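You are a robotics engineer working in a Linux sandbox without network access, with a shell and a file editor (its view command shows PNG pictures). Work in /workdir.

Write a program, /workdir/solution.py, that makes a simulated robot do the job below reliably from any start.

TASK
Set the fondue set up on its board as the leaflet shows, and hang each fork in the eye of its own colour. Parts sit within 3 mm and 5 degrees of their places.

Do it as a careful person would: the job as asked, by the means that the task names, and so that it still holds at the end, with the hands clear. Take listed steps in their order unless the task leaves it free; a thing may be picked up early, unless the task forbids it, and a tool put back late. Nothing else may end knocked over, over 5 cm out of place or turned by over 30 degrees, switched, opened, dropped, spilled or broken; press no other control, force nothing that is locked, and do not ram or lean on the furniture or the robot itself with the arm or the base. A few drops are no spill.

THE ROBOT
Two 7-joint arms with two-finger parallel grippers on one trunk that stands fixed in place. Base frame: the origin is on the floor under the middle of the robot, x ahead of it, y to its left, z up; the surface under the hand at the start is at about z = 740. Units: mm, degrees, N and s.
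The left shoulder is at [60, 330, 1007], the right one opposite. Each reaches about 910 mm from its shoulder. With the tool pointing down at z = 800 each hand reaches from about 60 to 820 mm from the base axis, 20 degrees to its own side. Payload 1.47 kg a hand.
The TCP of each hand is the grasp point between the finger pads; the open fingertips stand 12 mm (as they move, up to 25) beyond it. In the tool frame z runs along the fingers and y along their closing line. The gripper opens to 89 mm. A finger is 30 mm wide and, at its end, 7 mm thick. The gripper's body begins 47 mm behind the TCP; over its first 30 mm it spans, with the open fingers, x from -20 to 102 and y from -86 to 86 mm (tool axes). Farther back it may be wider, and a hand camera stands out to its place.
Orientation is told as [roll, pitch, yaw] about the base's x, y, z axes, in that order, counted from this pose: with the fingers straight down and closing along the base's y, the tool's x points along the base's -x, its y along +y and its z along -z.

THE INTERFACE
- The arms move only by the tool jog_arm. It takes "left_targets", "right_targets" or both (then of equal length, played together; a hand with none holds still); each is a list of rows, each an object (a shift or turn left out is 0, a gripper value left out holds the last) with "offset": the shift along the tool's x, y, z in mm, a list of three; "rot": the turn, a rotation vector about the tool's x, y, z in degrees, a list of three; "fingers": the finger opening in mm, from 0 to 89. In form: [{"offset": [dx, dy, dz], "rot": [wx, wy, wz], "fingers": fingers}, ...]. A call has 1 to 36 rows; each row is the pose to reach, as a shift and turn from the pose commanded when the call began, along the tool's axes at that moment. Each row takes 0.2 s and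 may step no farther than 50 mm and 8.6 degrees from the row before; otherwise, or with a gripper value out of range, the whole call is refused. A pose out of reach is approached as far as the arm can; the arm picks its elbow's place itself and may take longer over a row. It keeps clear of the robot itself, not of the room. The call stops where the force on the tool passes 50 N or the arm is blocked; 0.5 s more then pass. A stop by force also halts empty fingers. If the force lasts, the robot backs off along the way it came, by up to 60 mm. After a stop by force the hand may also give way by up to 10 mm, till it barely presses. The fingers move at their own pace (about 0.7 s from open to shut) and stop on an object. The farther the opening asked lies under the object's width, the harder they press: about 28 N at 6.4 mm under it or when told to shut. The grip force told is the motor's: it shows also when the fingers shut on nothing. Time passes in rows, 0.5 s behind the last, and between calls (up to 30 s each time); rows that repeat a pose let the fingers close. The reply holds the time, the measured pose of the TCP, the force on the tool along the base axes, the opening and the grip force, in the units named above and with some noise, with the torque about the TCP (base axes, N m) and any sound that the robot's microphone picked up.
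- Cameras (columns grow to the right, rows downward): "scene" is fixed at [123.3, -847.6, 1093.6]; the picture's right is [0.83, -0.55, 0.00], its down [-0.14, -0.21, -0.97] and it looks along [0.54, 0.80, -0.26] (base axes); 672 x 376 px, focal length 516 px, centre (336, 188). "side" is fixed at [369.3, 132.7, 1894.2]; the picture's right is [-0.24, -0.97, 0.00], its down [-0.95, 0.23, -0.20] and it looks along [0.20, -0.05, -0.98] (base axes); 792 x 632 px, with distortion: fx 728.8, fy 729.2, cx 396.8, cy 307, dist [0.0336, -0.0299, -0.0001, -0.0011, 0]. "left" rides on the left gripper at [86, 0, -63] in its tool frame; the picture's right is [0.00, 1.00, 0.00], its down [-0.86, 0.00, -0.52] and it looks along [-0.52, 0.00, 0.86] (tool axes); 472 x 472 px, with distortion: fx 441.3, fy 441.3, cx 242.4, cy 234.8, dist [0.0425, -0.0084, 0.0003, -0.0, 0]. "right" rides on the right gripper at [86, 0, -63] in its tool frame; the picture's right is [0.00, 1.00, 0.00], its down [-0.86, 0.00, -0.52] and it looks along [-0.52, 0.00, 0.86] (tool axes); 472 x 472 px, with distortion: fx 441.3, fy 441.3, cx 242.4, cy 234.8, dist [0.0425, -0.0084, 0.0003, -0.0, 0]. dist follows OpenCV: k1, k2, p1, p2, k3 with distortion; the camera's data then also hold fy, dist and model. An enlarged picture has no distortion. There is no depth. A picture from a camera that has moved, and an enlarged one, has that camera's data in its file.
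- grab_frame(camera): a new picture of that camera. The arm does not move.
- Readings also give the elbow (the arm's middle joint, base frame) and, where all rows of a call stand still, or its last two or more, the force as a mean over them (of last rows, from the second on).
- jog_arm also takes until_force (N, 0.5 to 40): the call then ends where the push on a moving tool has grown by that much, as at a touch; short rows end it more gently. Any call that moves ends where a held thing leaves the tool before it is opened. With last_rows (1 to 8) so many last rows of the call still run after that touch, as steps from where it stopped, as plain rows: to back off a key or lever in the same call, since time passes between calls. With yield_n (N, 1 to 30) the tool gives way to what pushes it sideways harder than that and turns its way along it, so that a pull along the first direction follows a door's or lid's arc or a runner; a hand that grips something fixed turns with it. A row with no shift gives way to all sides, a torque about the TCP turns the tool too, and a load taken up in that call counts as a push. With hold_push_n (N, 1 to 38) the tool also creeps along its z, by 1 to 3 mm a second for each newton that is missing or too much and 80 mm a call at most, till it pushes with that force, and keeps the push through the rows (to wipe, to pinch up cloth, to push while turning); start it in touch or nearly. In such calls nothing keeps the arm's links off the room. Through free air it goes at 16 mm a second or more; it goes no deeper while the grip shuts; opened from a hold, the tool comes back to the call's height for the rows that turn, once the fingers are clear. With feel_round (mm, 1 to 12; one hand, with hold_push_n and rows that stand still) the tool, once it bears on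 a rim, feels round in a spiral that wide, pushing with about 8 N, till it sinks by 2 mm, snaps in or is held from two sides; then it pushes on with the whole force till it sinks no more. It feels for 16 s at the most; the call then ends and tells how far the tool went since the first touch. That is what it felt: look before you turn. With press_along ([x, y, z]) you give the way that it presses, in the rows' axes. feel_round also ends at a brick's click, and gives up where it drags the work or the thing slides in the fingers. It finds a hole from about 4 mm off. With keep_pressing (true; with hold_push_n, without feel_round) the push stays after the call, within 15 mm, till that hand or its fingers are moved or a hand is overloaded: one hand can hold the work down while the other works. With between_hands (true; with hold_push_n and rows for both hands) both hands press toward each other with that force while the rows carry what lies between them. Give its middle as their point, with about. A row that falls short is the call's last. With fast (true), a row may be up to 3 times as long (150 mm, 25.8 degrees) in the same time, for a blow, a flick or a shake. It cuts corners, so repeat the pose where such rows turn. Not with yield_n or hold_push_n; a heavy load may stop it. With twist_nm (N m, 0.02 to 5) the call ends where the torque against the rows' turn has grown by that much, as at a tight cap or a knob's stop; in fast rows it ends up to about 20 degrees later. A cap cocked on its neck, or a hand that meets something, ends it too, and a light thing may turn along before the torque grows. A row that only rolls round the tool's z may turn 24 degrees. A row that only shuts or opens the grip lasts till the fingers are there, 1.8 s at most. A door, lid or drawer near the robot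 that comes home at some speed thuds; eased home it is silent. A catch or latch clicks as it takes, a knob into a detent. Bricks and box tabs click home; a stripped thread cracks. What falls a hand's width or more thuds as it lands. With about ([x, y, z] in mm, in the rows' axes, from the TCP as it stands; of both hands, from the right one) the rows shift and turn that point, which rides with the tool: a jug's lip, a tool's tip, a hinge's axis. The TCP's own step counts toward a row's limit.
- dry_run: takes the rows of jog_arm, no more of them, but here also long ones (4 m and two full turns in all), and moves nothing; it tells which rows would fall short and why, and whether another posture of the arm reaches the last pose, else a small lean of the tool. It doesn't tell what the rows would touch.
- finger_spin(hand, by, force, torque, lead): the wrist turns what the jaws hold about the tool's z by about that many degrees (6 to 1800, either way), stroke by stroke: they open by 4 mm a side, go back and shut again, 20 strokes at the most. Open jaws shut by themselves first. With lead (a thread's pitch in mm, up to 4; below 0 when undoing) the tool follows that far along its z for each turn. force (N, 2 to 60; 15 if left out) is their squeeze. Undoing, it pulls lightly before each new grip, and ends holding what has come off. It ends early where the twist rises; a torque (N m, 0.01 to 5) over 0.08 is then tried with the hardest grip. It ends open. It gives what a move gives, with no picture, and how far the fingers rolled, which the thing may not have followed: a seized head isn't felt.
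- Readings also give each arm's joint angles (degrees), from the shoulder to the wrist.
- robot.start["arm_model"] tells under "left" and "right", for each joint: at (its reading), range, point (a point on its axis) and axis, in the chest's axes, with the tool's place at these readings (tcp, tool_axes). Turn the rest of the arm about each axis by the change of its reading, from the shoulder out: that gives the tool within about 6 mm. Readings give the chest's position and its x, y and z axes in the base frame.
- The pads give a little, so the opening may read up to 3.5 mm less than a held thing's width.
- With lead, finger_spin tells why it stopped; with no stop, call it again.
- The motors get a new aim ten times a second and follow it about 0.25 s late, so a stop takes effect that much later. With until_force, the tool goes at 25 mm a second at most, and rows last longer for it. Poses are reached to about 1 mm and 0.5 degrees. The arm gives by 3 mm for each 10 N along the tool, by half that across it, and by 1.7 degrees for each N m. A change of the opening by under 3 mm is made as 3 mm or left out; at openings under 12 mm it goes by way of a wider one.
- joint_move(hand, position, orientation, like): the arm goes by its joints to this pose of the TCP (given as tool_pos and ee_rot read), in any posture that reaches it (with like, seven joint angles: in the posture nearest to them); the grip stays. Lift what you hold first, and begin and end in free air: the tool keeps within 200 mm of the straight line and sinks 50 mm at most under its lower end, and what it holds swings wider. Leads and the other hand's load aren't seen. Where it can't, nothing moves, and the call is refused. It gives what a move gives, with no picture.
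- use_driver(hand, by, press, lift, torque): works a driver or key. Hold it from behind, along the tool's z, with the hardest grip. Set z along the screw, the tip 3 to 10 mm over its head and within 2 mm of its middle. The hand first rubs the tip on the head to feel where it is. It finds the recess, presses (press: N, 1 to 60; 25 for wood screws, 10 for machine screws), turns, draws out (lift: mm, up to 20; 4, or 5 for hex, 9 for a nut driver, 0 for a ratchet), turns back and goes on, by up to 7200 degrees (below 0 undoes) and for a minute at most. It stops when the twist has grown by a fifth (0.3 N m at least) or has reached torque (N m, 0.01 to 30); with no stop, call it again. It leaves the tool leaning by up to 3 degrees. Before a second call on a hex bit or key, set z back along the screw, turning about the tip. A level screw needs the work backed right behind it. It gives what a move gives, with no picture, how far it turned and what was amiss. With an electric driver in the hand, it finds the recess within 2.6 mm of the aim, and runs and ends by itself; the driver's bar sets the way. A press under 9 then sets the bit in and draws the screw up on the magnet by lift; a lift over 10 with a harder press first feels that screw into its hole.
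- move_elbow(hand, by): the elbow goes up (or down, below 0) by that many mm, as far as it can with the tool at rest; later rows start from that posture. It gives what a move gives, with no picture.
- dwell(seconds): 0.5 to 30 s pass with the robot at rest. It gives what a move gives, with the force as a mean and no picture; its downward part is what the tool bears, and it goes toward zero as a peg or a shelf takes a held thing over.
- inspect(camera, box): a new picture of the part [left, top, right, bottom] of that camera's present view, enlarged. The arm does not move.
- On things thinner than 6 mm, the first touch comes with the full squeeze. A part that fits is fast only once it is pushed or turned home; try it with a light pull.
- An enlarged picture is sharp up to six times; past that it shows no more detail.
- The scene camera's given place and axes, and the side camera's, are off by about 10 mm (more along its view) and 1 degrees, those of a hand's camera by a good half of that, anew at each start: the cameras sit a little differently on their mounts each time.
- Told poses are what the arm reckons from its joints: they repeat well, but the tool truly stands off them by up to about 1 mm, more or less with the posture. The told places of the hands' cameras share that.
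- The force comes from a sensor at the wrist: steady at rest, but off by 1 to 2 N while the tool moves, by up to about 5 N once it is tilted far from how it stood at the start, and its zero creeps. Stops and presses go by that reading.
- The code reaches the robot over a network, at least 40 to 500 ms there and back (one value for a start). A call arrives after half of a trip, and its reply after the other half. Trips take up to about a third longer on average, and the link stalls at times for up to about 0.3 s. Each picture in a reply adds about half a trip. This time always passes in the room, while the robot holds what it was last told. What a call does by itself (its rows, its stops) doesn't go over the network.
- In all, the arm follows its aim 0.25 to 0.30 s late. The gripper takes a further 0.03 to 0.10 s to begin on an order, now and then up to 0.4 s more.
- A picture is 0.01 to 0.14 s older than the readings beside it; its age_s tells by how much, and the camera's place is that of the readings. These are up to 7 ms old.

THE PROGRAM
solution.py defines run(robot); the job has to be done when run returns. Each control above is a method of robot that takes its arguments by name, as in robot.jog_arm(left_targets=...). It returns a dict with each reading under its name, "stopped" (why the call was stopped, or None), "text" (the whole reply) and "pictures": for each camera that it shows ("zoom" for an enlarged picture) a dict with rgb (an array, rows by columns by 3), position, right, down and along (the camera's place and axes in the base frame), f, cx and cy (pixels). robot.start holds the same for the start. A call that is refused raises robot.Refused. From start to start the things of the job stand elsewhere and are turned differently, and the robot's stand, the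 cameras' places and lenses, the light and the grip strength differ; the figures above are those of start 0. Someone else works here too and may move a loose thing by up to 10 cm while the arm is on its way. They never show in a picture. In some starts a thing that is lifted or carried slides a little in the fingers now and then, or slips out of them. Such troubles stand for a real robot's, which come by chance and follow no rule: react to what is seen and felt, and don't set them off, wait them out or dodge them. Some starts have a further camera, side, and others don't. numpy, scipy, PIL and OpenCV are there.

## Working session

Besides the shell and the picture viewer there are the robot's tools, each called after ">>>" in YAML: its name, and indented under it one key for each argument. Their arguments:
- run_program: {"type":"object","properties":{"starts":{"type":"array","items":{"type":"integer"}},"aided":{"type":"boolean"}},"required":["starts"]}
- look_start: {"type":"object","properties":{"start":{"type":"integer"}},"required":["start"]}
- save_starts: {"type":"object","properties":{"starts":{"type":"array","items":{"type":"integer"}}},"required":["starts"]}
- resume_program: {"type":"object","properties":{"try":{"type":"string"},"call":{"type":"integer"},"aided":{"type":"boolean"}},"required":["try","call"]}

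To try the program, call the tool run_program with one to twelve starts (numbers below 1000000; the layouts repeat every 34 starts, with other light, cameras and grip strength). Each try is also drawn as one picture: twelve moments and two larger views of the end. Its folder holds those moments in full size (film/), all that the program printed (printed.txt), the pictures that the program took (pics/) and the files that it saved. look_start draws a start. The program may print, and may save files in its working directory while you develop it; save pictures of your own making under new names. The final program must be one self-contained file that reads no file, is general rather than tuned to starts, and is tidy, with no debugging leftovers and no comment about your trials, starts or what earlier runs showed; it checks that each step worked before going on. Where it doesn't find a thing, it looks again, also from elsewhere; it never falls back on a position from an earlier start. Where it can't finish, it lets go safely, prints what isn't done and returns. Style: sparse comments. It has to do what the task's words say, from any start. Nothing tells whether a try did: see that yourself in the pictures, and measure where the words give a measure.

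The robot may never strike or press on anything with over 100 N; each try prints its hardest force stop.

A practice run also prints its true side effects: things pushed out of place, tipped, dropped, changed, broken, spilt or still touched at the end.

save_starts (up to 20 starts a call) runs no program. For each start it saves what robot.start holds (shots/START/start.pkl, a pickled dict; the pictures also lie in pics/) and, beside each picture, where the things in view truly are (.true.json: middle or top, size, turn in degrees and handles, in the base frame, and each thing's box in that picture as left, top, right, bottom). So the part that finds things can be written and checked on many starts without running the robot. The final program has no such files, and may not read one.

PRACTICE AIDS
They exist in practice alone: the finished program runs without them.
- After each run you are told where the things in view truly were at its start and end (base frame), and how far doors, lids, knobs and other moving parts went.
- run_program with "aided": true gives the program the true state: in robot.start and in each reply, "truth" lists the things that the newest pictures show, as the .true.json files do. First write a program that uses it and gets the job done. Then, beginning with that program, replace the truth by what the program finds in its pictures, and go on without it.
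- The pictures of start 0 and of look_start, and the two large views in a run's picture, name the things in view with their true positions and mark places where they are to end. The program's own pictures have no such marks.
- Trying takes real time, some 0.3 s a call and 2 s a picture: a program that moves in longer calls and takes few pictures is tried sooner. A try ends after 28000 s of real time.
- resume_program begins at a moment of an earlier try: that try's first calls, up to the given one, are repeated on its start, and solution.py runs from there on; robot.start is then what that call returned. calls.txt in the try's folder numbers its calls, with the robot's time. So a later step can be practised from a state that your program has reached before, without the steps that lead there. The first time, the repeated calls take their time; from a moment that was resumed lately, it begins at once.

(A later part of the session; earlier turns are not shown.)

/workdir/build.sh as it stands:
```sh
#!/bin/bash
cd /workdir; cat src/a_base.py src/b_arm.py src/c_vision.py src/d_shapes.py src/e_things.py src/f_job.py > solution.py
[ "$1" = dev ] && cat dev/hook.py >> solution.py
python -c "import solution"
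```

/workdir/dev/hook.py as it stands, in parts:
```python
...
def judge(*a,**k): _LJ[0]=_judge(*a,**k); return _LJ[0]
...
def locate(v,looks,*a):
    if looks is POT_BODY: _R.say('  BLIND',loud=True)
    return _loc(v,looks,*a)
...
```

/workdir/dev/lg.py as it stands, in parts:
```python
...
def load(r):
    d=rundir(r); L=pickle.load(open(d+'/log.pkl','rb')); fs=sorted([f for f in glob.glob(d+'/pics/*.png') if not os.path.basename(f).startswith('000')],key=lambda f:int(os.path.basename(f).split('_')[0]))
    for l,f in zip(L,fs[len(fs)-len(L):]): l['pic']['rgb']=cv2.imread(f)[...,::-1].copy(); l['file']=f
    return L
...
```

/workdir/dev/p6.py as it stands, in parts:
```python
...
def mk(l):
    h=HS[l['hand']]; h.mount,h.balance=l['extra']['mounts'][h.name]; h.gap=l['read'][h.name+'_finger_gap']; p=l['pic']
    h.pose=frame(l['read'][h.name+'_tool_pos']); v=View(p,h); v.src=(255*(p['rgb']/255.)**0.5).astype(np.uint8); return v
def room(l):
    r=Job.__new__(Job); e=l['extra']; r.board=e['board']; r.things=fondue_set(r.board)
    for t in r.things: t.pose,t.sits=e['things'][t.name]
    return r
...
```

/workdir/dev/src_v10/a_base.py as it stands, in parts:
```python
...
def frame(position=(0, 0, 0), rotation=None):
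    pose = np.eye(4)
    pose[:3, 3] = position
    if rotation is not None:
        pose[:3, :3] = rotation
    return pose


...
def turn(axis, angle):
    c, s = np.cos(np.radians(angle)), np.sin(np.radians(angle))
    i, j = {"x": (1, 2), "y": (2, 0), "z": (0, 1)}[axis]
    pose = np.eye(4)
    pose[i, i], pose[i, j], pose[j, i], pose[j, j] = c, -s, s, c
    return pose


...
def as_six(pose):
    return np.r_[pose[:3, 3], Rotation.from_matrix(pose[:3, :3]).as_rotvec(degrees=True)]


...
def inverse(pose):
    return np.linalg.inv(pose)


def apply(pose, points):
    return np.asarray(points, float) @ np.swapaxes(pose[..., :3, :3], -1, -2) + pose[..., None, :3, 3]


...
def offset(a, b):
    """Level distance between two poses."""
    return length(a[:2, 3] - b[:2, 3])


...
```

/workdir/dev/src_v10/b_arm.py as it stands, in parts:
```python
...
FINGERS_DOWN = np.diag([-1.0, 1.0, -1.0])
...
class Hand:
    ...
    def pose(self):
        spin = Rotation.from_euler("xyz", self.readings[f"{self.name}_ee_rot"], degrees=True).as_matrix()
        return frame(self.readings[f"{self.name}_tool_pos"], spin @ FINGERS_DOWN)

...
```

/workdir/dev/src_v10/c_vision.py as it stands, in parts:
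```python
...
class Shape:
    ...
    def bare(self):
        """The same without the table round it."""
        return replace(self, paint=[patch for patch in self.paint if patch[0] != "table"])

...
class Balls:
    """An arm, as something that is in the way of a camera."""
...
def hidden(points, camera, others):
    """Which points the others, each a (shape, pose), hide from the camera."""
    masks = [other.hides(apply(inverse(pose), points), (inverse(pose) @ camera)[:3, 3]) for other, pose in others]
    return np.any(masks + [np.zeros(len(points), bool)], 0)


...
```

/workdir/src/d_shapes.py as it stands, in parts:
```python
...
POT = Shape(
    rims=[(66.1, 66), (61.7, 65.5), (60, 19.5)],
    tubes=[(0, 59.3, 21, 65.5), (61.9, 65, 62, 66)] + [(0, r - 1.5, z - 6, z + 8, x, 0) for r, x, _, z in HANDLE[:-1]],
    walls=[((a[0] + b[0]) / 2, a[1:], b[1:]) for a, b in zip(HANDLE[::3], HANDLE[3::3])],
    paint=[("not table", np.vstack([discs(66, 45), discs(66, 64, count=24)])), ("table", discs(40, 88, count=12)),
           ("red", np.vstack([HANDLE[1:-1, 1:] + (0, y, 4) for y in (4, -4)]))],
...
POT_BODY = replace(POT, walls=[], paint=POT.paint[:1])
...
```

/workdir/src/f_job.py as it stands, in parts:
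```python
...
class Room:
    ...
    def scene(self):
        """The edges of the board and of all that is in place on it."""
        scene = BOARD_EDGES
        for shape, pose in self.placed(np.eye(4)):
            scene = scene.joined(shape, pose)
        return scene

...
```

```bash
cd /workdir && cat dev/p6.py | head -50; echo ------; cat dev/p9.py | head -50; echo -----; cat dev/lg.py; ls runs/046_start638; grep -l witness runs/*/out.txt | wc -l; grep -h witness runs/046*/out.txt | cut -c1-200
```

```text
from off import *
import lg
def mk(l):
    h=HS[l['hand']]; h.mount,h.balance=l['extra']['mounts'][h.name]; h.gap=l['read'][h.name+'_finger_gap']; p=l['pic']
    h.pose=frame(l['read'][h.name+'_tool_pos']); v=View(p,h); v.src=(255*(p['rgb']/255.)**0.5).astype(np.uint8); return v
def room(l):
    r=Job.__new__(Job); e=l['extra']; r.board=e['board']; r.things=fondue_set(r.board)
    for t in r.things: t.pose,t.sits=e['things'][t.name]
    return r
if __name__=='__main__':
    L=lg.load('/workdir/runs/046_start532'); ims=[]
    for l in L:
        if l['tag'] in('sight stove_ring','hover stove_ring'):
            v=mk(l); r=room(l); held=l['extra']['held']; T=[t for t in l['truth'] if t['name']=='stove ring']
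            k=r.things[7].kind; p=r.measure_held(v,k,held); q=v.tool@held
            f=lambda p:'%s lean %.1f yaw %.1f e %.2f'%(apply(p,[(0,9.7,4)])[0],lean_of(p),wrap(yaw_of(p),120),judge(v,RING,p).edges)
            print(l['call'],'prior',f(q),'| fit',f(p),'| true',T and (T[0]['centre'],T[0]['tilt'],wrap(T[0]['yaw'],120)))
            if l['call'] in(350,352,501): ims.append(draw(v,[(RING,q,(255,0,0)),(RING,p,(0,255,0))],2)[100:,:700])
    lg.mont(ims[:2],2)
------
from p8 import *
O=[l for l in pickle.load(open('heldall.pkl','rb')) if ('ring' in l['tag'] or l['tag']=='trail')]
ims=[]
for l in O:
    T=[t for t in l['truth'] if t['name']=='stove ring']
    if not T or T[0]['tilt']<5: continue
    T=T[0]; l['pic']['rgb']=cv2.imread(l['file'])[...,::-1].copy(); v=mk(l); held=l['extra']['held']; q=v.tool@held; pads=pads_of(v,held,12)
    best=None
    for a in range(0,360,20):
        R_=(turn('z',a)@turn('x',T['tilt'])@turn('z',-a)@standing(0,0,0,yaw_of(q)+wrap(T['yaw']-yaw_of(q),120)))[:3,:3]
        for lug in(90,210,330):
            if abs(wrap(yaw_of(frame(rotation=R_))+lug-90-T['yaw']))>30: continue
            p=frame(T['centre'],R_)@shift(*-np.array([*spot(lug,9.7),4]))
            s=track(v,RING.bare,p,(2,2,2,0,0,0),(1,1,1,2,2,2))
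            if best is None or s.edges>best.edges: best=s
    print(l['file'][14:],l['tag'],T['tilt'],'e %.2f'%best.edges,as_six(inverse(pads)@best.pose@inverse(q)@pads),'gap',v.gap)
-----
import pickle,sys,cv2,numpy as np,glob,os
def rundir(r):
    return r if os.path.isdir(str(r)) else glob.glob('/workdir/runs/%03d_*'%int(r))[0]
def load(r):
    d=rundir(r); L=pickle.load(open(d+'/log.pkl','rb')); fs=sorted([f for f in glob.glob(d+'/pics/*.png') if not os.path.basename(f).startswith('000')],key=lambda f:int(os.path.basename(f).split('_')[0]))
    for l,f in zip(L,fs[len(fs)-len(L):]): l['pic']['rgb']=cv2.imread(f)[...,::-1].copy(); l['file']=f
    return L
def mont(ims,nc,fn='/workdir/dev/m.png'):
    h=max(i.shape[0] for i in ims);w=max(i.shape[1] for i in ims)
    ims=[np.pad(i,((0,h-i.shape[0]),(0,w-i.shape[1]),(0,0))) for i in ims]
    while len(ims)%nc: ims.append(ims[0]*0)
    cv2.imwrite(fn,np.vstack([np.hstack(ims[i:i+nc]) for i in range(0,len(ims),nc)]))
if __name__=='__main__':
    L=load(sys.argv[1]); a=sys.argv[2]
    ids=[i for i,l in enumerate(L) if any(t in l['tag'] for t in a[1:].split(','))] if a[0]==':' else eval(a)
    nc=int(sys.argv[3]); sc=float(sys.argv[4]) if len(sys.argv)>4 else 1; ims=[]
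    for i in ids:
        im=L[i]['pic']['rgb'][...,::-1].copy()
        if len(sys.argv)>5: im=(255*(im/255.)**float(sys.argv[5])).astype(np.uint8)
        im=cv2.resize(im,None,fx=sc,fy=sc,interpolation=cv2.INTER_AREA if sc<1 else cv2.INTER_CUBIC)
        cv2.putText(im,'%d %s'%(i,L[i]['tag']),(5,15),0,0.5,(255,0,255),1); ims.append(im)
    mont(ims,nc); print(len(L))
calls.txt
film
film.png
log.pkl
out.txt
pics
printed.txt
solution.py
62
[387 712s]   witness moved [-1.3 -0.1 -2.2 -0.2  0.1 -0.7] err rel board [ 0.3 -1.8  1.3] tilt 1/0.5 yaw 0.6 0.60/1.00
[418 771s]   witness moved [-0.8  0.5 -1.8  0.4 -1.  -0.1] err rel board [ 0.4 -1.7  0.6] tilt 1/1.1 yaw 1.1 0.57/1.00
[449 832s]   witness moved [-0.6 -0.5  0.8 -1.2  0.1  0.4] err rel board [-0.2 -0.1  1.1] tilt 1/1.1 yaw -0.1 0.64/1.00
[481 901s]   SETBACK witness pot in witness: the other hand has no view of it 
[526 970s]   witness moved [-3.1 -5.4 -7.  -4.6  3.2 -0.6] err rel board [-0.4  0.  -0.4] tilt 8/7.6 yaw 0.1 0.47/1.00
[556 1026s]   witness moved [ 2.2 -4.1 -8.5 -4.8 -0.6 -3.9] err rel board [-0.4  0.6  1.1] tilt 6/5.4 yaw 3.9 0.72/1.00
[591 1094s]   witness moved [-0.2  1.8  0.   0.2 -0.9 -1.8] err rel board [ 0.2 -0.2  0.2] tilt 1/1.1 yaw -0.0 0.62/1.00
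[621 1160s]   witness moved [-6.   7.6 -9.3  5.   5.4  0.2] err rel board [0.5 0.3 0.7] tilt 7/7.3 yaw 0.9 0.59/1.00
[428 680s]   witness moved [-2.5  0.3 -2.7  0.6 -0.6 -1.2] err rel board [ 1.1 -1.3  1.3] tilt 1/1.2 yaw 0.3 0.57/1.00
[460 734s]   witness moved [-1.5  1.7 -1.4  0.7 -0.8  0.2] err rel board [0.2 0.2 0.2] tilt 1/1.1 yaw -0.1 0.57/1.00
[497 796s]   SETBACK witness pot in witness: the other hand has no view of it 
[533 857s]   witness moved [-1.5  0.4 -1.2  0.3 -1.1  0.6] err rel board [-0.3 -0.3  0.2] tilt 1/1.1 yaw 0.1 0.58/1.00
```

```bash
cd /workdir/dev && cat off.py | head -30; cat > q1.py <<'E'
from p6 import *
import glob
for run in sorted(glob.glob('/workdir/runs/046*')):
    for l in lg.load(run):
        if l['tag']!='witness pot' or 'balls' not in l['extra']: continue
        T=[t for t in l['truth'] if t['name']=='fondue pot']
        v=mk(l); r=room(l); pose=l['extra']['pose']; name='left' if l['hand']=='right' else 'right'
        hp=frame(l['read'][name+'_tool_pos'],Rotation.from_euler('xyz',l['read'][name+'_ee_rot'],degrees=True).as_matrix()@FINGERS_DOWN)
        if offset(hp,pose)>120: continue
        others=[(Balls(l['extra']['balls']),np.eye(4)),(r.scene(),r.board)]
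        out=[]
        for looks in (POT.bare,POT_BODY):
            seen=judge(v,looks,locate([v],looks,pose,48,0,others),others)
            if looks is POT_BODY:
                before,now=(apply(inverse(e)@hp,[(0,0,16)])[0] for e in (pose,seen.pose))
                seen.pose=seen.pose@turn('z',np.degrees(np.arctan2(now[1],now[0])-np.arctan2(before[1],before[0])))
            out.append(seen)
        print(run[-8:],l['call'],'e %.2f %.2f sh %.2f %.2f'%(out[0].edges,out[1].edges,out[0].share,out[1].share),as_six(inverse(out[0].pose)@out[1].pose).round(1),'hidden %.2f'%hidden(apply(pose,POT.bare.paint[-1][1]),v.camera,others).mean())
E
python q1.py
```

```text
# offline views of an unaided run, with the cameras calibrated as the program does it
import sys,json,glob,cv2,numpy as np
sys.path.insert(0,'/workdir')
import solution as S
from solution import *
np.set_printoptions(precision=1,suppress=True,linewidth=190)
class H:
    def __init__(s,n): s.name=n; s.mount=np.eye(4); s.balance=np.ones(3,np.float32); s.gap=89; s.pose=np.eye(4)
HS={n:H(n) for n in('left','right')}
def view(run,num,gap=89):
    f=glob.glob('%s/pics/%03d_*.png'%(run,num))[0]; p=json.load(open(f[:-3]+'json')); p['rgb']=cv2.imread(f)[...,::-1].copy()
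    h=HS[f.split('_')[-1][:-4]]; h.gap=gap
    R=Rotation.from_matrix(np.transpose([p[k] for k in('right','down','along')])).as_matrix()
    h.pose=frame(p['position'],R)@inverse(CAMERA)
    v=View(p,h); v.src=p['rgb']; return v
def cal(run,st,nums,board):
    sv=[view(run,n) for n in st]; h=sv[0].hand; h.balance=np.median([white_balance(v) for v in sv],0)
    vs=[view(run,n) for n in nums]; ps=[track(v,BOARD,board,level(BOARD,22,4,12),(10,10,10,1,1,3)).pose for v in vs]
    b,c,m=calibrate(vs,BOARD,ps,board); h.mount=c; h.mount=h.mount@squint(sv,310); print(h.name,as_six(h.mount),b[:3,3],m); return b
def draw(v,items,sc=2):
    im=cv2.resize(v.src[...,::-1].copy(),None,fx=sc,fy=sc,interpolation=cv2.INTER_CUBIC)
    for shape,pose,col in items:
        pts=v.outline(shape,pose)[0]
        for q in v.project(apply(pose,pts)): cv2.circle(im,tuple(int(x) for x in (q+.5)*sc),1,col,-1)
    return im
start527 385 e 0.86 0.85 sh 0.92 0.92 [ 0.1  0.1  0.1  0.1 -0.   1.4] hidden 0.00
start527 416 e 0.90 0.90 sh 0.90 0.89 [-0.  -0.  -0.1  0.   0.   0.5] hidden 0.00
start527 448 e 0.88 0.88 sh 0.90 0.89 [ 0.1  0.1  0.2  0.1 -0.  -0.6] hidden 0.00
start527 478 e 0.74 0.00 sh 0.06 0.00 [ 19.4  -3.5   2.8  -1.5 -19.1  -8.8] hidden 0.44
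start532 525 e 0.77 0.77 sh 0.88 0.87 [-0.2  0.2  0.   0.2  0.2 -1.8] hidden 0.00
start532 555 e 0.67 0.72 sh 0.72 0.71 [-0.1 -1.5  1.5 -0.5 -0.5  1.7] hidden 0.00
start532 590 e 0.75 0.74 sh 0.93 0.93 [ 0.1 -0.  -0.1 -0.  -0.1  2.7] hidden 0.00
start532 620 e 0.74 0.74 sh 0.95 0.94 [ 0.5 -0.2 -0.6  0.1 -0.2  1.9] hidden 0.00
start638 426 e 0.83 0.80 sh 0.88 0.87 [-0.  -0.   0.  -0.   0.   0.1] hidden 0.00
start638 458 e 0.90 0.88 sh 0.89 0.89 [-0.1  0.  -0.1  0.   0.  -0.7] hidden 0.00
start638 496 e 0.48 0.45 sh 0.19 0.21 [ 1.9 -0.8  0.6  0.3 -0.4 -2.8] hidden 1.00
start638 531 e 0.83 0.81 sh 0.88 0.88 [ 0.  -0.1 -0.  -0.1 -0.1 -0.9] hidden 0.00
```

```bash
cd /workdir && ./build.sh && cp solution.py dev/final_v11.py && rm -rf dev/src_v11 && cp -r src dev/src_v11 && grep -c "dev logging" solution.py; awk 'length>120' solution.py | wc -l; python -m pyflakes solution.py 2>/dev/null
```

```text
0
0
```

>>> run_program:
  starts: [639,640,641,642,643,644]

```text
start 639: the program ran to its end; ended at 900 s after 475 calls; force stops 0; side effects: none; picture: runs/047_start639/film.png
truly, at the start (base frame, mm): fondue board middle [631.0, -9.0, 812.0], turned -93.0 degrees; stove leg middle [760.0, -239.0, 785.0], turned -88.0 degrees; stove leg middle [762.0, -279.0, 785.0], turned -88.0 degrees; stove leg middle [764.0, -319.0, 785.0], turned -88.0 degrees; burner bowl middle [420.0, -3.0, 753.0], turned 117.0 degrees; fuel tin middle [466.0, 97.0, 756.0], turned -69.0 degrees; burner cover middle [452.0, -164.0, 747.0], turned 8.0 degrees; burner snuffer middle [767.0, -519.0, 752.0], turned -77.0 degrees; stove ring middle [508.0, 257.0, 756.0], turned -87.0 degrees; fondue pot middle [689.0, 466.0, 775.0], turned 149.0 degrees; splash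 guard middle [724.0, 258.0, 753.0], turned -93.0 degrees; red fondue fork middle [593.0, -333.0, 761.0], turned -88.0 degrees; yellow fondue fork middle [590.0, -231.0, 761.0], turned -88.0 degrees; green fondue fork middle [595.0, -401.0, 761.0], turned -88.0 degrees; blue fondue fork middle [592.0, -299.0, 761.0], turned -88.0 degrees; white fondue fork middle [591.0, -265.0, 761.0], turned -88.0 degrees
truly, at the end (base frame, mm): fondue board middle [631.0, -9.0, 812.0], turned -93.0 degrees; stove leg middle [696.0, 49.0, 800.0], turned -34.0 degrees; stove leg middle [606.0, 108.0, 800.0], turned -53.0 degrees; stove leg middle [600.0, 1.0, 800.0], turned -116.0 degrees; burner bowl middle [634.0, 52.0, 773.0], turned 135.0 degrees; fuel tin middle [635.0, 52.0, 780.0], turned -55.0 degrees; burner cover middle [634.0, 52.0, 793.0], turned -25.0 degrees; burner snuffer middle [634.0, 53.0, 806.0], turned -29.0 degrees; stove ring middle [644.0, 52.0, 834.0], turned -93.0 degrees; fondue pot middle [604.0, 53.0, 864.0], turned -93.0 degrees; splash guard middle [635.0, 51.0, 901.0], turned -113.0 degrees; red fondue fork middle [624.0, -145.0, 862.0], turned 108.0 degrees; yellow fondue fork middle [657.0, -130.0, 862.0], turned 109.0 degrees; green fondue fork middle [658.0, -93.0, 862.0], turned 112.0 degrees; blue fondue fork middle [628.0, -73.0, 862.0], turned 114.0 degrees; white fondue fork middle [596.0, -89.0, 862.0], turned 114.0 degrees
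The fondue set is up.

start 640: the program ran to its end; ended at 921 s after 531 calls; force stops 0; side effects: none; picture: runs/047_start640/film.png
truly, at the start (base frame, mm): fondue board middle [622.0, -107.0, 812.0], turned -91.0 degrees; stove leg middle [673.0, -339.0, 785.0], turned -78.0 degrees; stove leg middle [681.0, -378.0, 785.0], turned -78.0 degrees; stove leg middle [689.0, -418.0, 785.0], turned -78.0 degrees; burner bowl middle [458.0, -80.0, 753.0], turned -121.0 degrees; fuel tin middle [357.0, -283.0, 756.0], turned -1.0 degrees; burner cover middle [412.0, -203.0, 747.0], turned -64.0 degrees; burner snuffer middle [807.0, -596.0, 752.0], turned -17.0 degrees; stove ring middle [447.0, 172.0, 756.0], turned -96.0 degrees; fondue pot middle [547.0, 403.0, 775.0], turned 92.0 degrees; splash guard middle [624.0, 188.0, 753.0], turned -95.0 degrees; red fondue fork middle [466.0, -459.0, 761.0], turned -100.0 degrees; yellow fondue fork middle [483.0, -359.0, 761.0], turned -100.0 degrees; green fondue fork middle [455.0, -526.0, 761.0], turned -100.0 degrees; blue fondue fork middle [472.0, -426.0, 761.0], turned -100.0 degrees; white fondue fork middle [478.0, -392.0, 761.0], turned -100.0 degrees
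truly, at the end (base frame, mm): fondue board middle [622.0, -107.0, 812.0], turned -91.0 degrees; stove leg middle [591.0, -98.0, 800.0], turned -83.0 degrees; stove leg middle [594.0, 10.0, 800.0], turned -42.0 degrees; stove leg middle [686.0, -46.0, 800.0], turned -46.0 degrees; burner bowl middle [624.0, -45.0, 773.0], turned -49.0 degrees; fuel tin middle [625.0, -45.0, 780.0], turned 29.0 degrees; burner cover middle [624.0, -45.0, 793.0], turned -40.0 degrees; burner snuffer middle [624.0, -45.0, 806.0], turned 29.0 degrees; stove ring middle [634.0, -45.0, 834.0], turned -92.0 degrees; fondue pot middle [592.0, -46.0, 864.0], turned -90.0 degrees; splash guard middle [625.0, -45.0, 901.0], turned -109.0 degrees; red fondue fork middle [619.0, -243.0, 862.0], turned 114.0 degrees; yellow fondue fork middle [650.0, -225.0, 862.0], turned 85.0 degrees; green fondue fork middle [652.0, -190.0, 862.0], turned 88.0 degrees; blue fondue fork middle [621.0, -171.0, 862.0], turned 121.0 degrees; white fondue fork middle [589.0, -188.0, 862.0], turned 90.0 degrees
The fondue set is up.

start 641: the program ran to its end; ended at 876 s after 513 calls; force stops 0; side effects: none; picture: runs/047_start641/film.png
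truly, at the start (base frame, mm): fondue board middle [610.0, 100.0, 812.0], turned -90.0 degrees; stove leg middle [660.0, -161.0, 785.0], turned -80.0 degrees; stove leg middle [667.0, -201.0, 785.0], turned -80.0 degrees; stove leg middle [674.0, -240.0, 785.0], turned -80.0 degrees; burner bowl middle [476.0, 89.0, 753.0], turned 89.0 degrees; fuel tin middle [395.0, 78.0, 756.0], turned -154.0 degrees; burner cover middle [415.0, -23.0, 747.0], turned 97.0 degrees; burner snuffer middle [635.0, -372.0, 752.0], turned 175.0 degrees; stove ring middle [427.0, 260.0, 756.0], turned -92.0 degrees; fondue pot middle [582.0, 526.0, 775.0], turned -70.0 degrees; splash guard middle [630.0, 340.0, 753.0], turned -90.0 degrees; red fondue fork middle [478.0, -238.0, 761.0], turned -89.0 degrees; yellow fondue fork middle [477.0, -136.0, 761.0], turned -89.0 degrees; green fondue fork middle [478.0, -306.0, 761.0], turned -89.0 degrees; blue fondue fork middle [477.0, -204.0, 761.0], turned -89.0 degrees; white fondue fork middle [477.0, -170.0, 761.0], turned -89.0 degrees
truly, at the end (base frame, mm): fondue board middle [610.0, 100.0, 812.0], turned -90.0 degrees; stove leg middle [672.0, 162.0, 800.0], turned -56.0 degrees; stove leg middle [579.0, 108.0, 800.0], turned -112.0 degrees; stove leg middle [579.0, 216.0, 800.0], turned -46.0 degrees; burner bowl middle [610.0, 162.0, 773.0], turned 73.0 degrees; fuel tin middle [610.0, 162.0, 780.0], turned -134.0 degrees; burner cover middle [610.0, 162.0, 793.0], turned 124.0 degrees; burner snuffer middle [611.0, 162.0, 806.0], turned -140.0 degrees; stove ring middle [620.0, 162.0, 834.0], turned -90.0 degrees; fondue pot middle [580.0, 161.0, 864.0], turned -90.0 degrees; splash guard middle [610.0, 162.0, 901.0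], turned -108.0 degrees; red fondue fork middle [610.0, -36.0, 862.0], turned 103.0 degrees; yellow fondue fork middle [641.0, -17.0, 862.0], turned 134.0 degrees; green fondue fork middle [641.0, 17.0, 862.0], turned 46.0 degrees; blue fondue fork middle [611.0, 35.0, 862.0], turned 139.0 degrees; white fondue fork middle [579.0, 18.0, 862.0], turned 139.0 degrees
The fondue set is up.

start 642: the program ran to its end; ended at 849 s after 473 calls; force stops 0; side effects: none; picture: runs/047_start642/film.png
truly, at the start (base frame, mm): fondue board middle [507.0, -5.0, 812.0], turned -90.0 degrees; stove leg middle [634.0, -241.0, 785.0], turned -87.0 degrees; stove leg middle [636.0, -281.0, 785.0], turned -87.0 degrees; stove leg middle [638.0, -321.0, 785.0], turned -87.0 degrees; burner bowl middle [504.0, 423.0, 753.0], turned -93.0 degrees; fuel tin middle [348.0, 42.0, 756.0], turned -31.0 degrees; burner cover middle [345.0, -125.0, 747.0], turned -22.0 degrees; burner snuffer middle [653.0, -395.0, 752.0], turned 76.0 degrees; stove ring middle [405.0, 265.0, 756.0], turned -91.0 degrees; fondue pot middle [760.0, 361.0, 775.0], turned 81.0 degrees; splash guard middle [560.0, 275.0, 753.0], turned -90.0 degrees; red fondue fork middle [471.0, -311.0, 761.0], turned -98.0 degrees; yellow fondue fork middle [485.0, -210.0, 761.0], turned -98.0 degrees; green fondue fork middle [462.0, -379.0, 761.0], turned -98.0 degrees; blue fondue fork middle [476.0, -278.0, 761.0], turned -98.0 degrees; white fondue fork middle [480.0, -244.0, 761.0], turned -98.0 degrees
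truly, at the end (base frame, mm): fondue board middle [507.0, -5.0, 812.0], turned -90.0 degrees; stove leg middle [476.0, 4.0, 800.0], turned -118.0 degrees; stove leg middle [476.0, 111.0, 800.0], turned -46.0 degrees; stove leg middle [569.0, 57.0, 800.0], turned -52.0 degrees; burner bowl middle [507.0, 57.0, 773.0], turned -136.0 degrees; fuel tin middle [507.0, 57.0, 780.0], turned -18.0 degrees; burner cover middle [508.0, 57.0, 793.0], turned -56.0 degrees; burner snuffer middle [507.0, 58.0, 806.0], turned 123.0 degrees; stove ring middle [517.0, 58.0, 834.0], turned -90.0 degrees; fondue pot middle [476.0, 57.0, 864.0], turned -90.0 degrees; splash guard middle [508.0, 57.0, 901.0], turned -115.0 degrees; red fondue fork middle [508.0, -140.0, 862.0], turned 113.0 degrees; yellow fondue fork middle [539.0, -122.0, 862.0], turned 129.0 degrees; green fondue fork middle [537.0, -86.0, 862.0], turned 117.0 degrees; blue fondue fork middle [508.0, -69.0, 862.0], turned 135.0 degrees; white fondue fork middle [476.0, -86.0, 862.0], turned 150.0 degrees
The fondue set is up.

start 643: the program ran to its end; ended at 838 s after 468 calls; force stops 0; side effects: none; picture: runs/047_start643/film.png
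truly, at the start (base frame, mm): fondue board middle [667.0, 39.0, 812.0], turned -87.0 degrees; stove leg middle [708.0, -215.0, 785.0], turned -95.0 degrees; stove leg middle [705.0, -254.0, 785.0], turned -95.0 degrees; stove leg middle [701.0, -294.0, 785.0], turned -95.0 degrees; burner bowl middle [454.0, 48.0, 753.0], turned -6.0 degrees; fuel tin middle [477.0, 143.0, 756.0], turned -20.0 degrees; burner cover middle [494.0, -69.0, 747.0], turned -105.0 degrees; burner snuffer middle [734.0, -373.0, 752.0], turned -60.0 degrees; stove ring middle [508.0, 292.0, 756.0], turned -78.0 degrees; fondue pot middle [707.0, 518.0, 775.0], turned 142.0 degrees; splash guard middle [699.0, 294.0, 753.0], turned -90.0 degrees; red fondue fork middle [517.0, -275.0, 761.0], turned -79.0 degrees; yellow fondue fork middle [499.0, -175.0, 761.0], turned -79.0 degrees; green fondue fork middle [530.0, -342.0, 761.0], turned -79.0 degrees; blue fondue fork middle [511.0, -242.0, 761.0], turned -79.0 degrees; white fondue fork middle [505.0, -209.0, 761.0], turned -79.0 degrees
truly, at the end (base frame, mm): fondue board middle [667.0, 39.0, 812.0], turned -87.0 degrees; stove leg middle [630.0, 153.0, 800.0], turned -125.0 degrees; stove leg middle [635.0, 47.0, 800.0], turned -99.0 degrees; stove leg middle [726.0, 105.0, 800.0], turned -65.0 degrees; burner bowl middle [664.0, 101.0, 773.0], turned 9.0 degrees; burner cover middle [664.0, 101.0, 793.0], turned -143.0 degrees; burner snuffer middle [664.0, 101.0, 806.0], turned 39.0 degrees; stove ring middle [673.0, 102.0, 834.0], turned -87.0 degrees; fondue pot middle [633.0, 99.0, 865.0], turned -86.0 degrees; splash guard middle [665.0, 101.0, 902.0], turned -108.0 degrees; red fondue fork middle [675.0, -96.0, 862.0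], turned 126.0 degrees; yellow fondue fork middle [703.0, -78.0, 862.0], turned 126.0 degrees; green fondue fork middle [703.0, -42.0, 862.0], turned 99.0 degrees; blue fondue fork middle [670.0, -24.0, 862.0], turned 132.0 degrees; white fondue fork middle [639.0, -44.0, 862.0], turned 102.0 degrees; purple fondue fork middle [643.0, -81.0, 862.0], turned 98.0 degrees
The fondue set is up.

start 644: the program ran to its end; ended at 950 s after 483 calls; force stops 0; side effects: none; picture: runs/047_start644/film.png
truly, at the start (base frame, mm): fondue board middle [535.0, 0.0, 812.0], turned -90.0 degrees; stove leg middle [670.0, -203.0, 785.0], turned -109.0 degrees; stove leg middle [657.0, -241.0, 785.0], turned -109.0 degrees; stove leg middle [644.0, -279.0, 785.0], turned -109.0 degrees; burner bowl middle [387.0, -96.0, 753.0], turned -65.0 degrees; fuel tin middle [321.0, 2.0, 756.0], turned -125.0 degrees; burner cover middle [303.0, -231.0, 747.0], turned -38.0 degrees; burner snuffer middle [413.0, -502.0, 752.0], turned 27.0 degrees; stove ring middle [394.0, 263.0, 756.0], turned -113.0 degrees; fondue pot middle [642.0, 436.0, 775.0], turned 100.0 degrees; splash guard middle [598.0, 260.0, 753.0], turned -83.0 degrees; red fondue fork middle [462.0, -333.0, 761.0], turned -97.0 degrees; yellow fondue fork middle [474.0, -232.0, 761.0], turned -97.0 degrees; green fondue fork middle [454.0, -401.0, 761.0], turned -97.0 degrees; blue fondue fork middle [466.0, -300.0, 761.0], turned -97.0 degrees; white fondue fork middle [470.0, -266.0, 761.0], turned -97.0 degrees
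truly, at the end (base frame, mm): fondue board middle [535.0, 0.0, 812.0], turned -90.0 degrees; stove leg middle [504.0, 9.0, 800.0], turned -114.0 degrees; stove leg middle [504.0, 116.0, 800.0], turned -73.0 degrees; stove leg middle [596.0, 62.0, 800.0], turned -78.0 degrees; burner bowl middle [535.0, 62.0, 773.0], turned -42.0 degrees; fuel tin middle [535.0, 61.0, 780.0], turned -103.0 degrees; burner cover middle [535.0, 62.0, 793.0], turned -6.0 degrees; burner snuffer middle [536.0, 62.0, 806.0], turned 92.0 degrees; stove ring middle [544.0, 62.0, 834.0], turned -90.0 degrees; fondue pot middle [503.0, 61.0, 865.0], turned -89.0 degrees; splash guard middle [535.0, 61.0, 902.0], turned -105.0 degrees; red fondue fork middle [535.0, -136.0, 862.0], turned 112.0 degrees; yellow fondue fork middle [566.0, -119.0, 862.0], turned 113.0 degrees; green fondue fork middle [566.0, -82.0, 862.0], turned 101.0 degrees; blue fondue fork middle [535.0, -65.0, 862.0], turned 119.0 degrees; white fondue fork middle [503.0, -81.0, 862.0], turned 119.0 degrees
The fondue set is up.
```

```bash
cd /workdir && cat dev/ends.py; cat dev/mis.py; python dev/ends.py 'runs/047*'; ls dev/m*.png
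```

```text
# first and last film frame of each run, and the last close hand picture of the forks -> dev/m.png ; lists mishap calls
import sys,glob
from PIL import Image, ImageDraw
runs=sorted(sum([glob.glob(a) for a in sys.argv[1:]],[]))
M=Image.new('RGB',(1420,300*len(runs)))
for i,r in enumerate(runs):
    f=sorted(glob.glob(r+'/film/*.png'))
    for j,n in enumerate((f[0],f[-1])):
        im=Image.open(n).convert('RGB').crop((0,30,640,373)).resize((560,300),Image.LANCZOS); ImageDraw.Draw(im).text((4,4),r[-12:],fill='red'); M.paste(im,(560*j,300*i))
    p=sorted(glob.glob(r+'/pics/*.png')); z=max(k for k,n in enumerate(p) if 'zoom' in n)
    M.paste(Image.open(p[z+1]).resize((300,300),Image.LANCZOS),(1120,300*i))
    print(r,'dwell at',[l.split()[1] for l in open(r+'/calls.txt') if 'dwell' in l])
M.save('/workdir/dev/m.png')
# for each dwell (mishap in a carry): the two pictures before and the two after -> dev/m.png
import sys,glob
from PIL import Image, ImageDraw
rows=[]
for r in sorted(sum([glob.glob(a) for a in sys.argv[1:]],[])):
    L=[l.split() for l in open(r+'/calls.txt')]
    P=[p for p in sorted(glob.glob(r+'/pics/*.png'),key=lambda p:int(p.split('/')[-1].split('_')[0])) if not p.split('/')[-1].startswith('000')]
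    G=[i for i,l in enumerate(L) if l[3] in('grab_frame','inspect')]
    assert len(G)==len(P),(len(G),len(P))
    for i,l in enumerate(L):
        if l[3]=='dwell':
            k=sum(g<i for g in G)
            print(r[-3:],' '.join(x[1]+':'+x[3][:4] for x in L[G[k-1]:G[k]+1]))
            rows.append([(P[j],r[-3:]+' '+L[G[j]][1]+' s') for j in (k-2,k-1,k,k+1,k+2) if j<len(P)])
M=Image.new('RGB',(1400,280*max(1,len(rows))))
for i,row in enumerate(rows):
    for j,(p,t) in enumerate(row):
        im=Image.open(p).convert('RGB').resize((280,280),Image.LANCZOS); ImageDraw.Draw(im).text((4,4),t,fill='red'); M.paste(im,(280*j,280*i))
M.save('/workdir/dev/m.png')
runs/047_start639 dwell at []
runs/047_start640 dwell at ['764.1', '824.7']
runs/047_start641 dwell at ['317.0', '604.0']
runs/047_start642 dwell at ['664.5']
runs/047_start643 dwell at []
runs/047_start644 dwell at []
dev/m.png
dev/m1.png
dev/m_ends.png
dev/m_mis.png
```

View /workdir/dev/m.png

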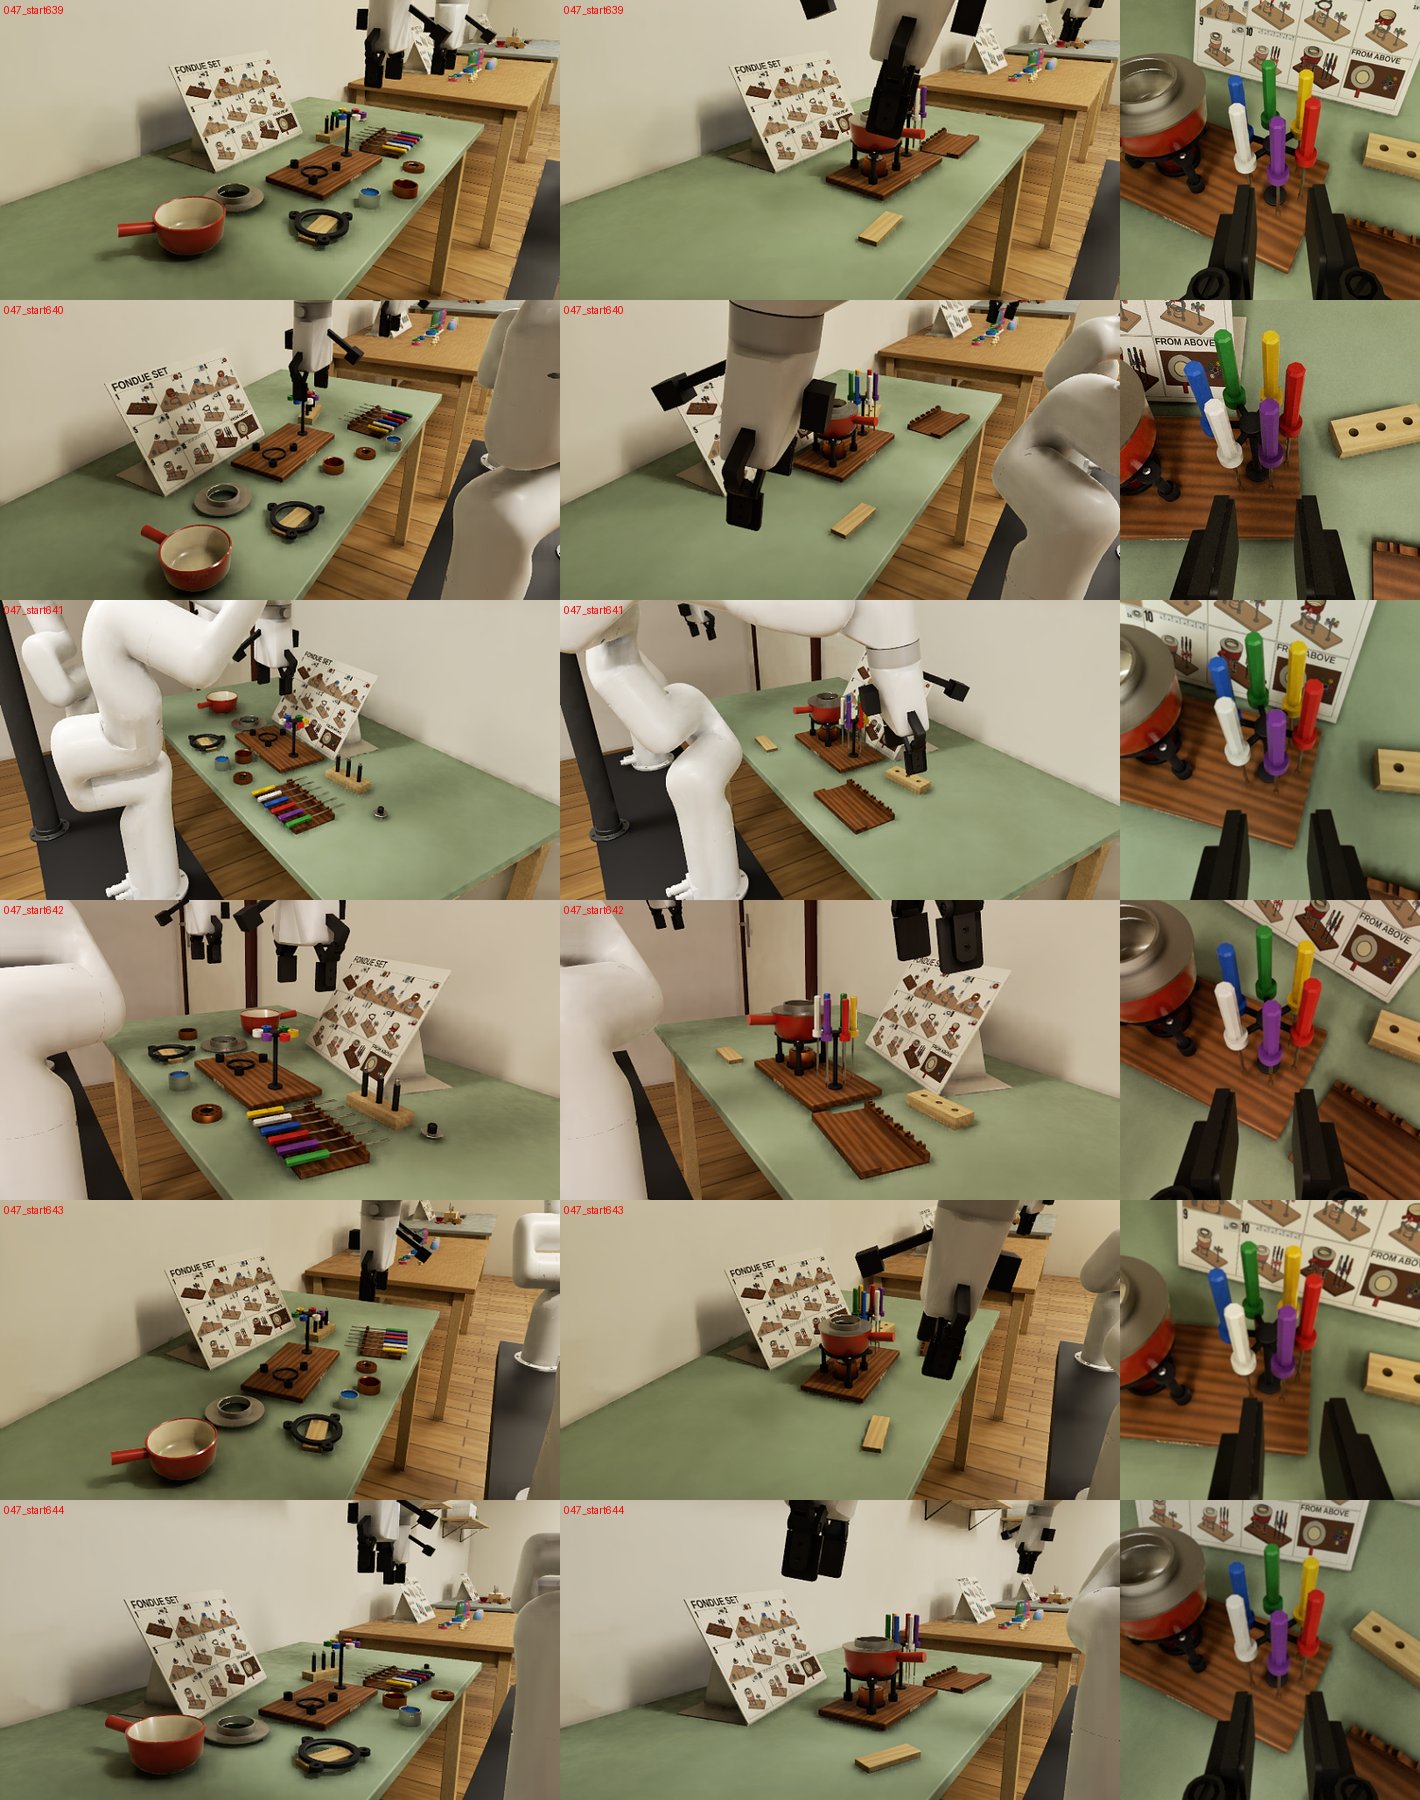

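```bash
cd /workdir && python dev/mis.py 'runs/047*'
```

```text
640 755.1:grab 756.7:jog_ 760.0:jog_ 761.1:jog_ 762.5:jog_ 764.1:dwel 765.2:jog_ 768.1:jog_ 772.0:join 773.7:jog_ 775.2:jog_ 775.3:grab
640 806.2:grab 807.7:jog_ 811.0:jog_ 812.2:jog_ 815.5:jog_ 817.1:join 819.1:join 821.1:join 823.0:join 824.7:dwel 825.7:jog_ 827.2:jog_ 828.7:join 830.1:jog_ 831.6:jog_ 831.8:grab
641 307.9:grab 309.3:jog_ 312.5:jog_ 313.9:jog_ 315.4:jog_ 317.0:dwel 318.0:jog_ 320.3:jog_ 321.9:join 323.8:jog_ 325.2:jog_ 325.3:grab
641 595.1:grab 596.5:jog_ 599.8:jog_ 600.8:jog_ 602.4:jog_ 604.0:dwel 605.0:jog_ 607.9:jog_ 610.3:join 611.7:jog_ 613.1:jog_ 613.3:grab
642 661.9:insp 664.5:dwel 666.6:join 668.6:join 671.3:jog_ 672.5:jog_ 677.2:jog_ 678.2:jog_ 680.3:jog_ 682.6:jog_ 685.4:join 686.8:jog_ 688.7:jog_ 688.8:grab
```

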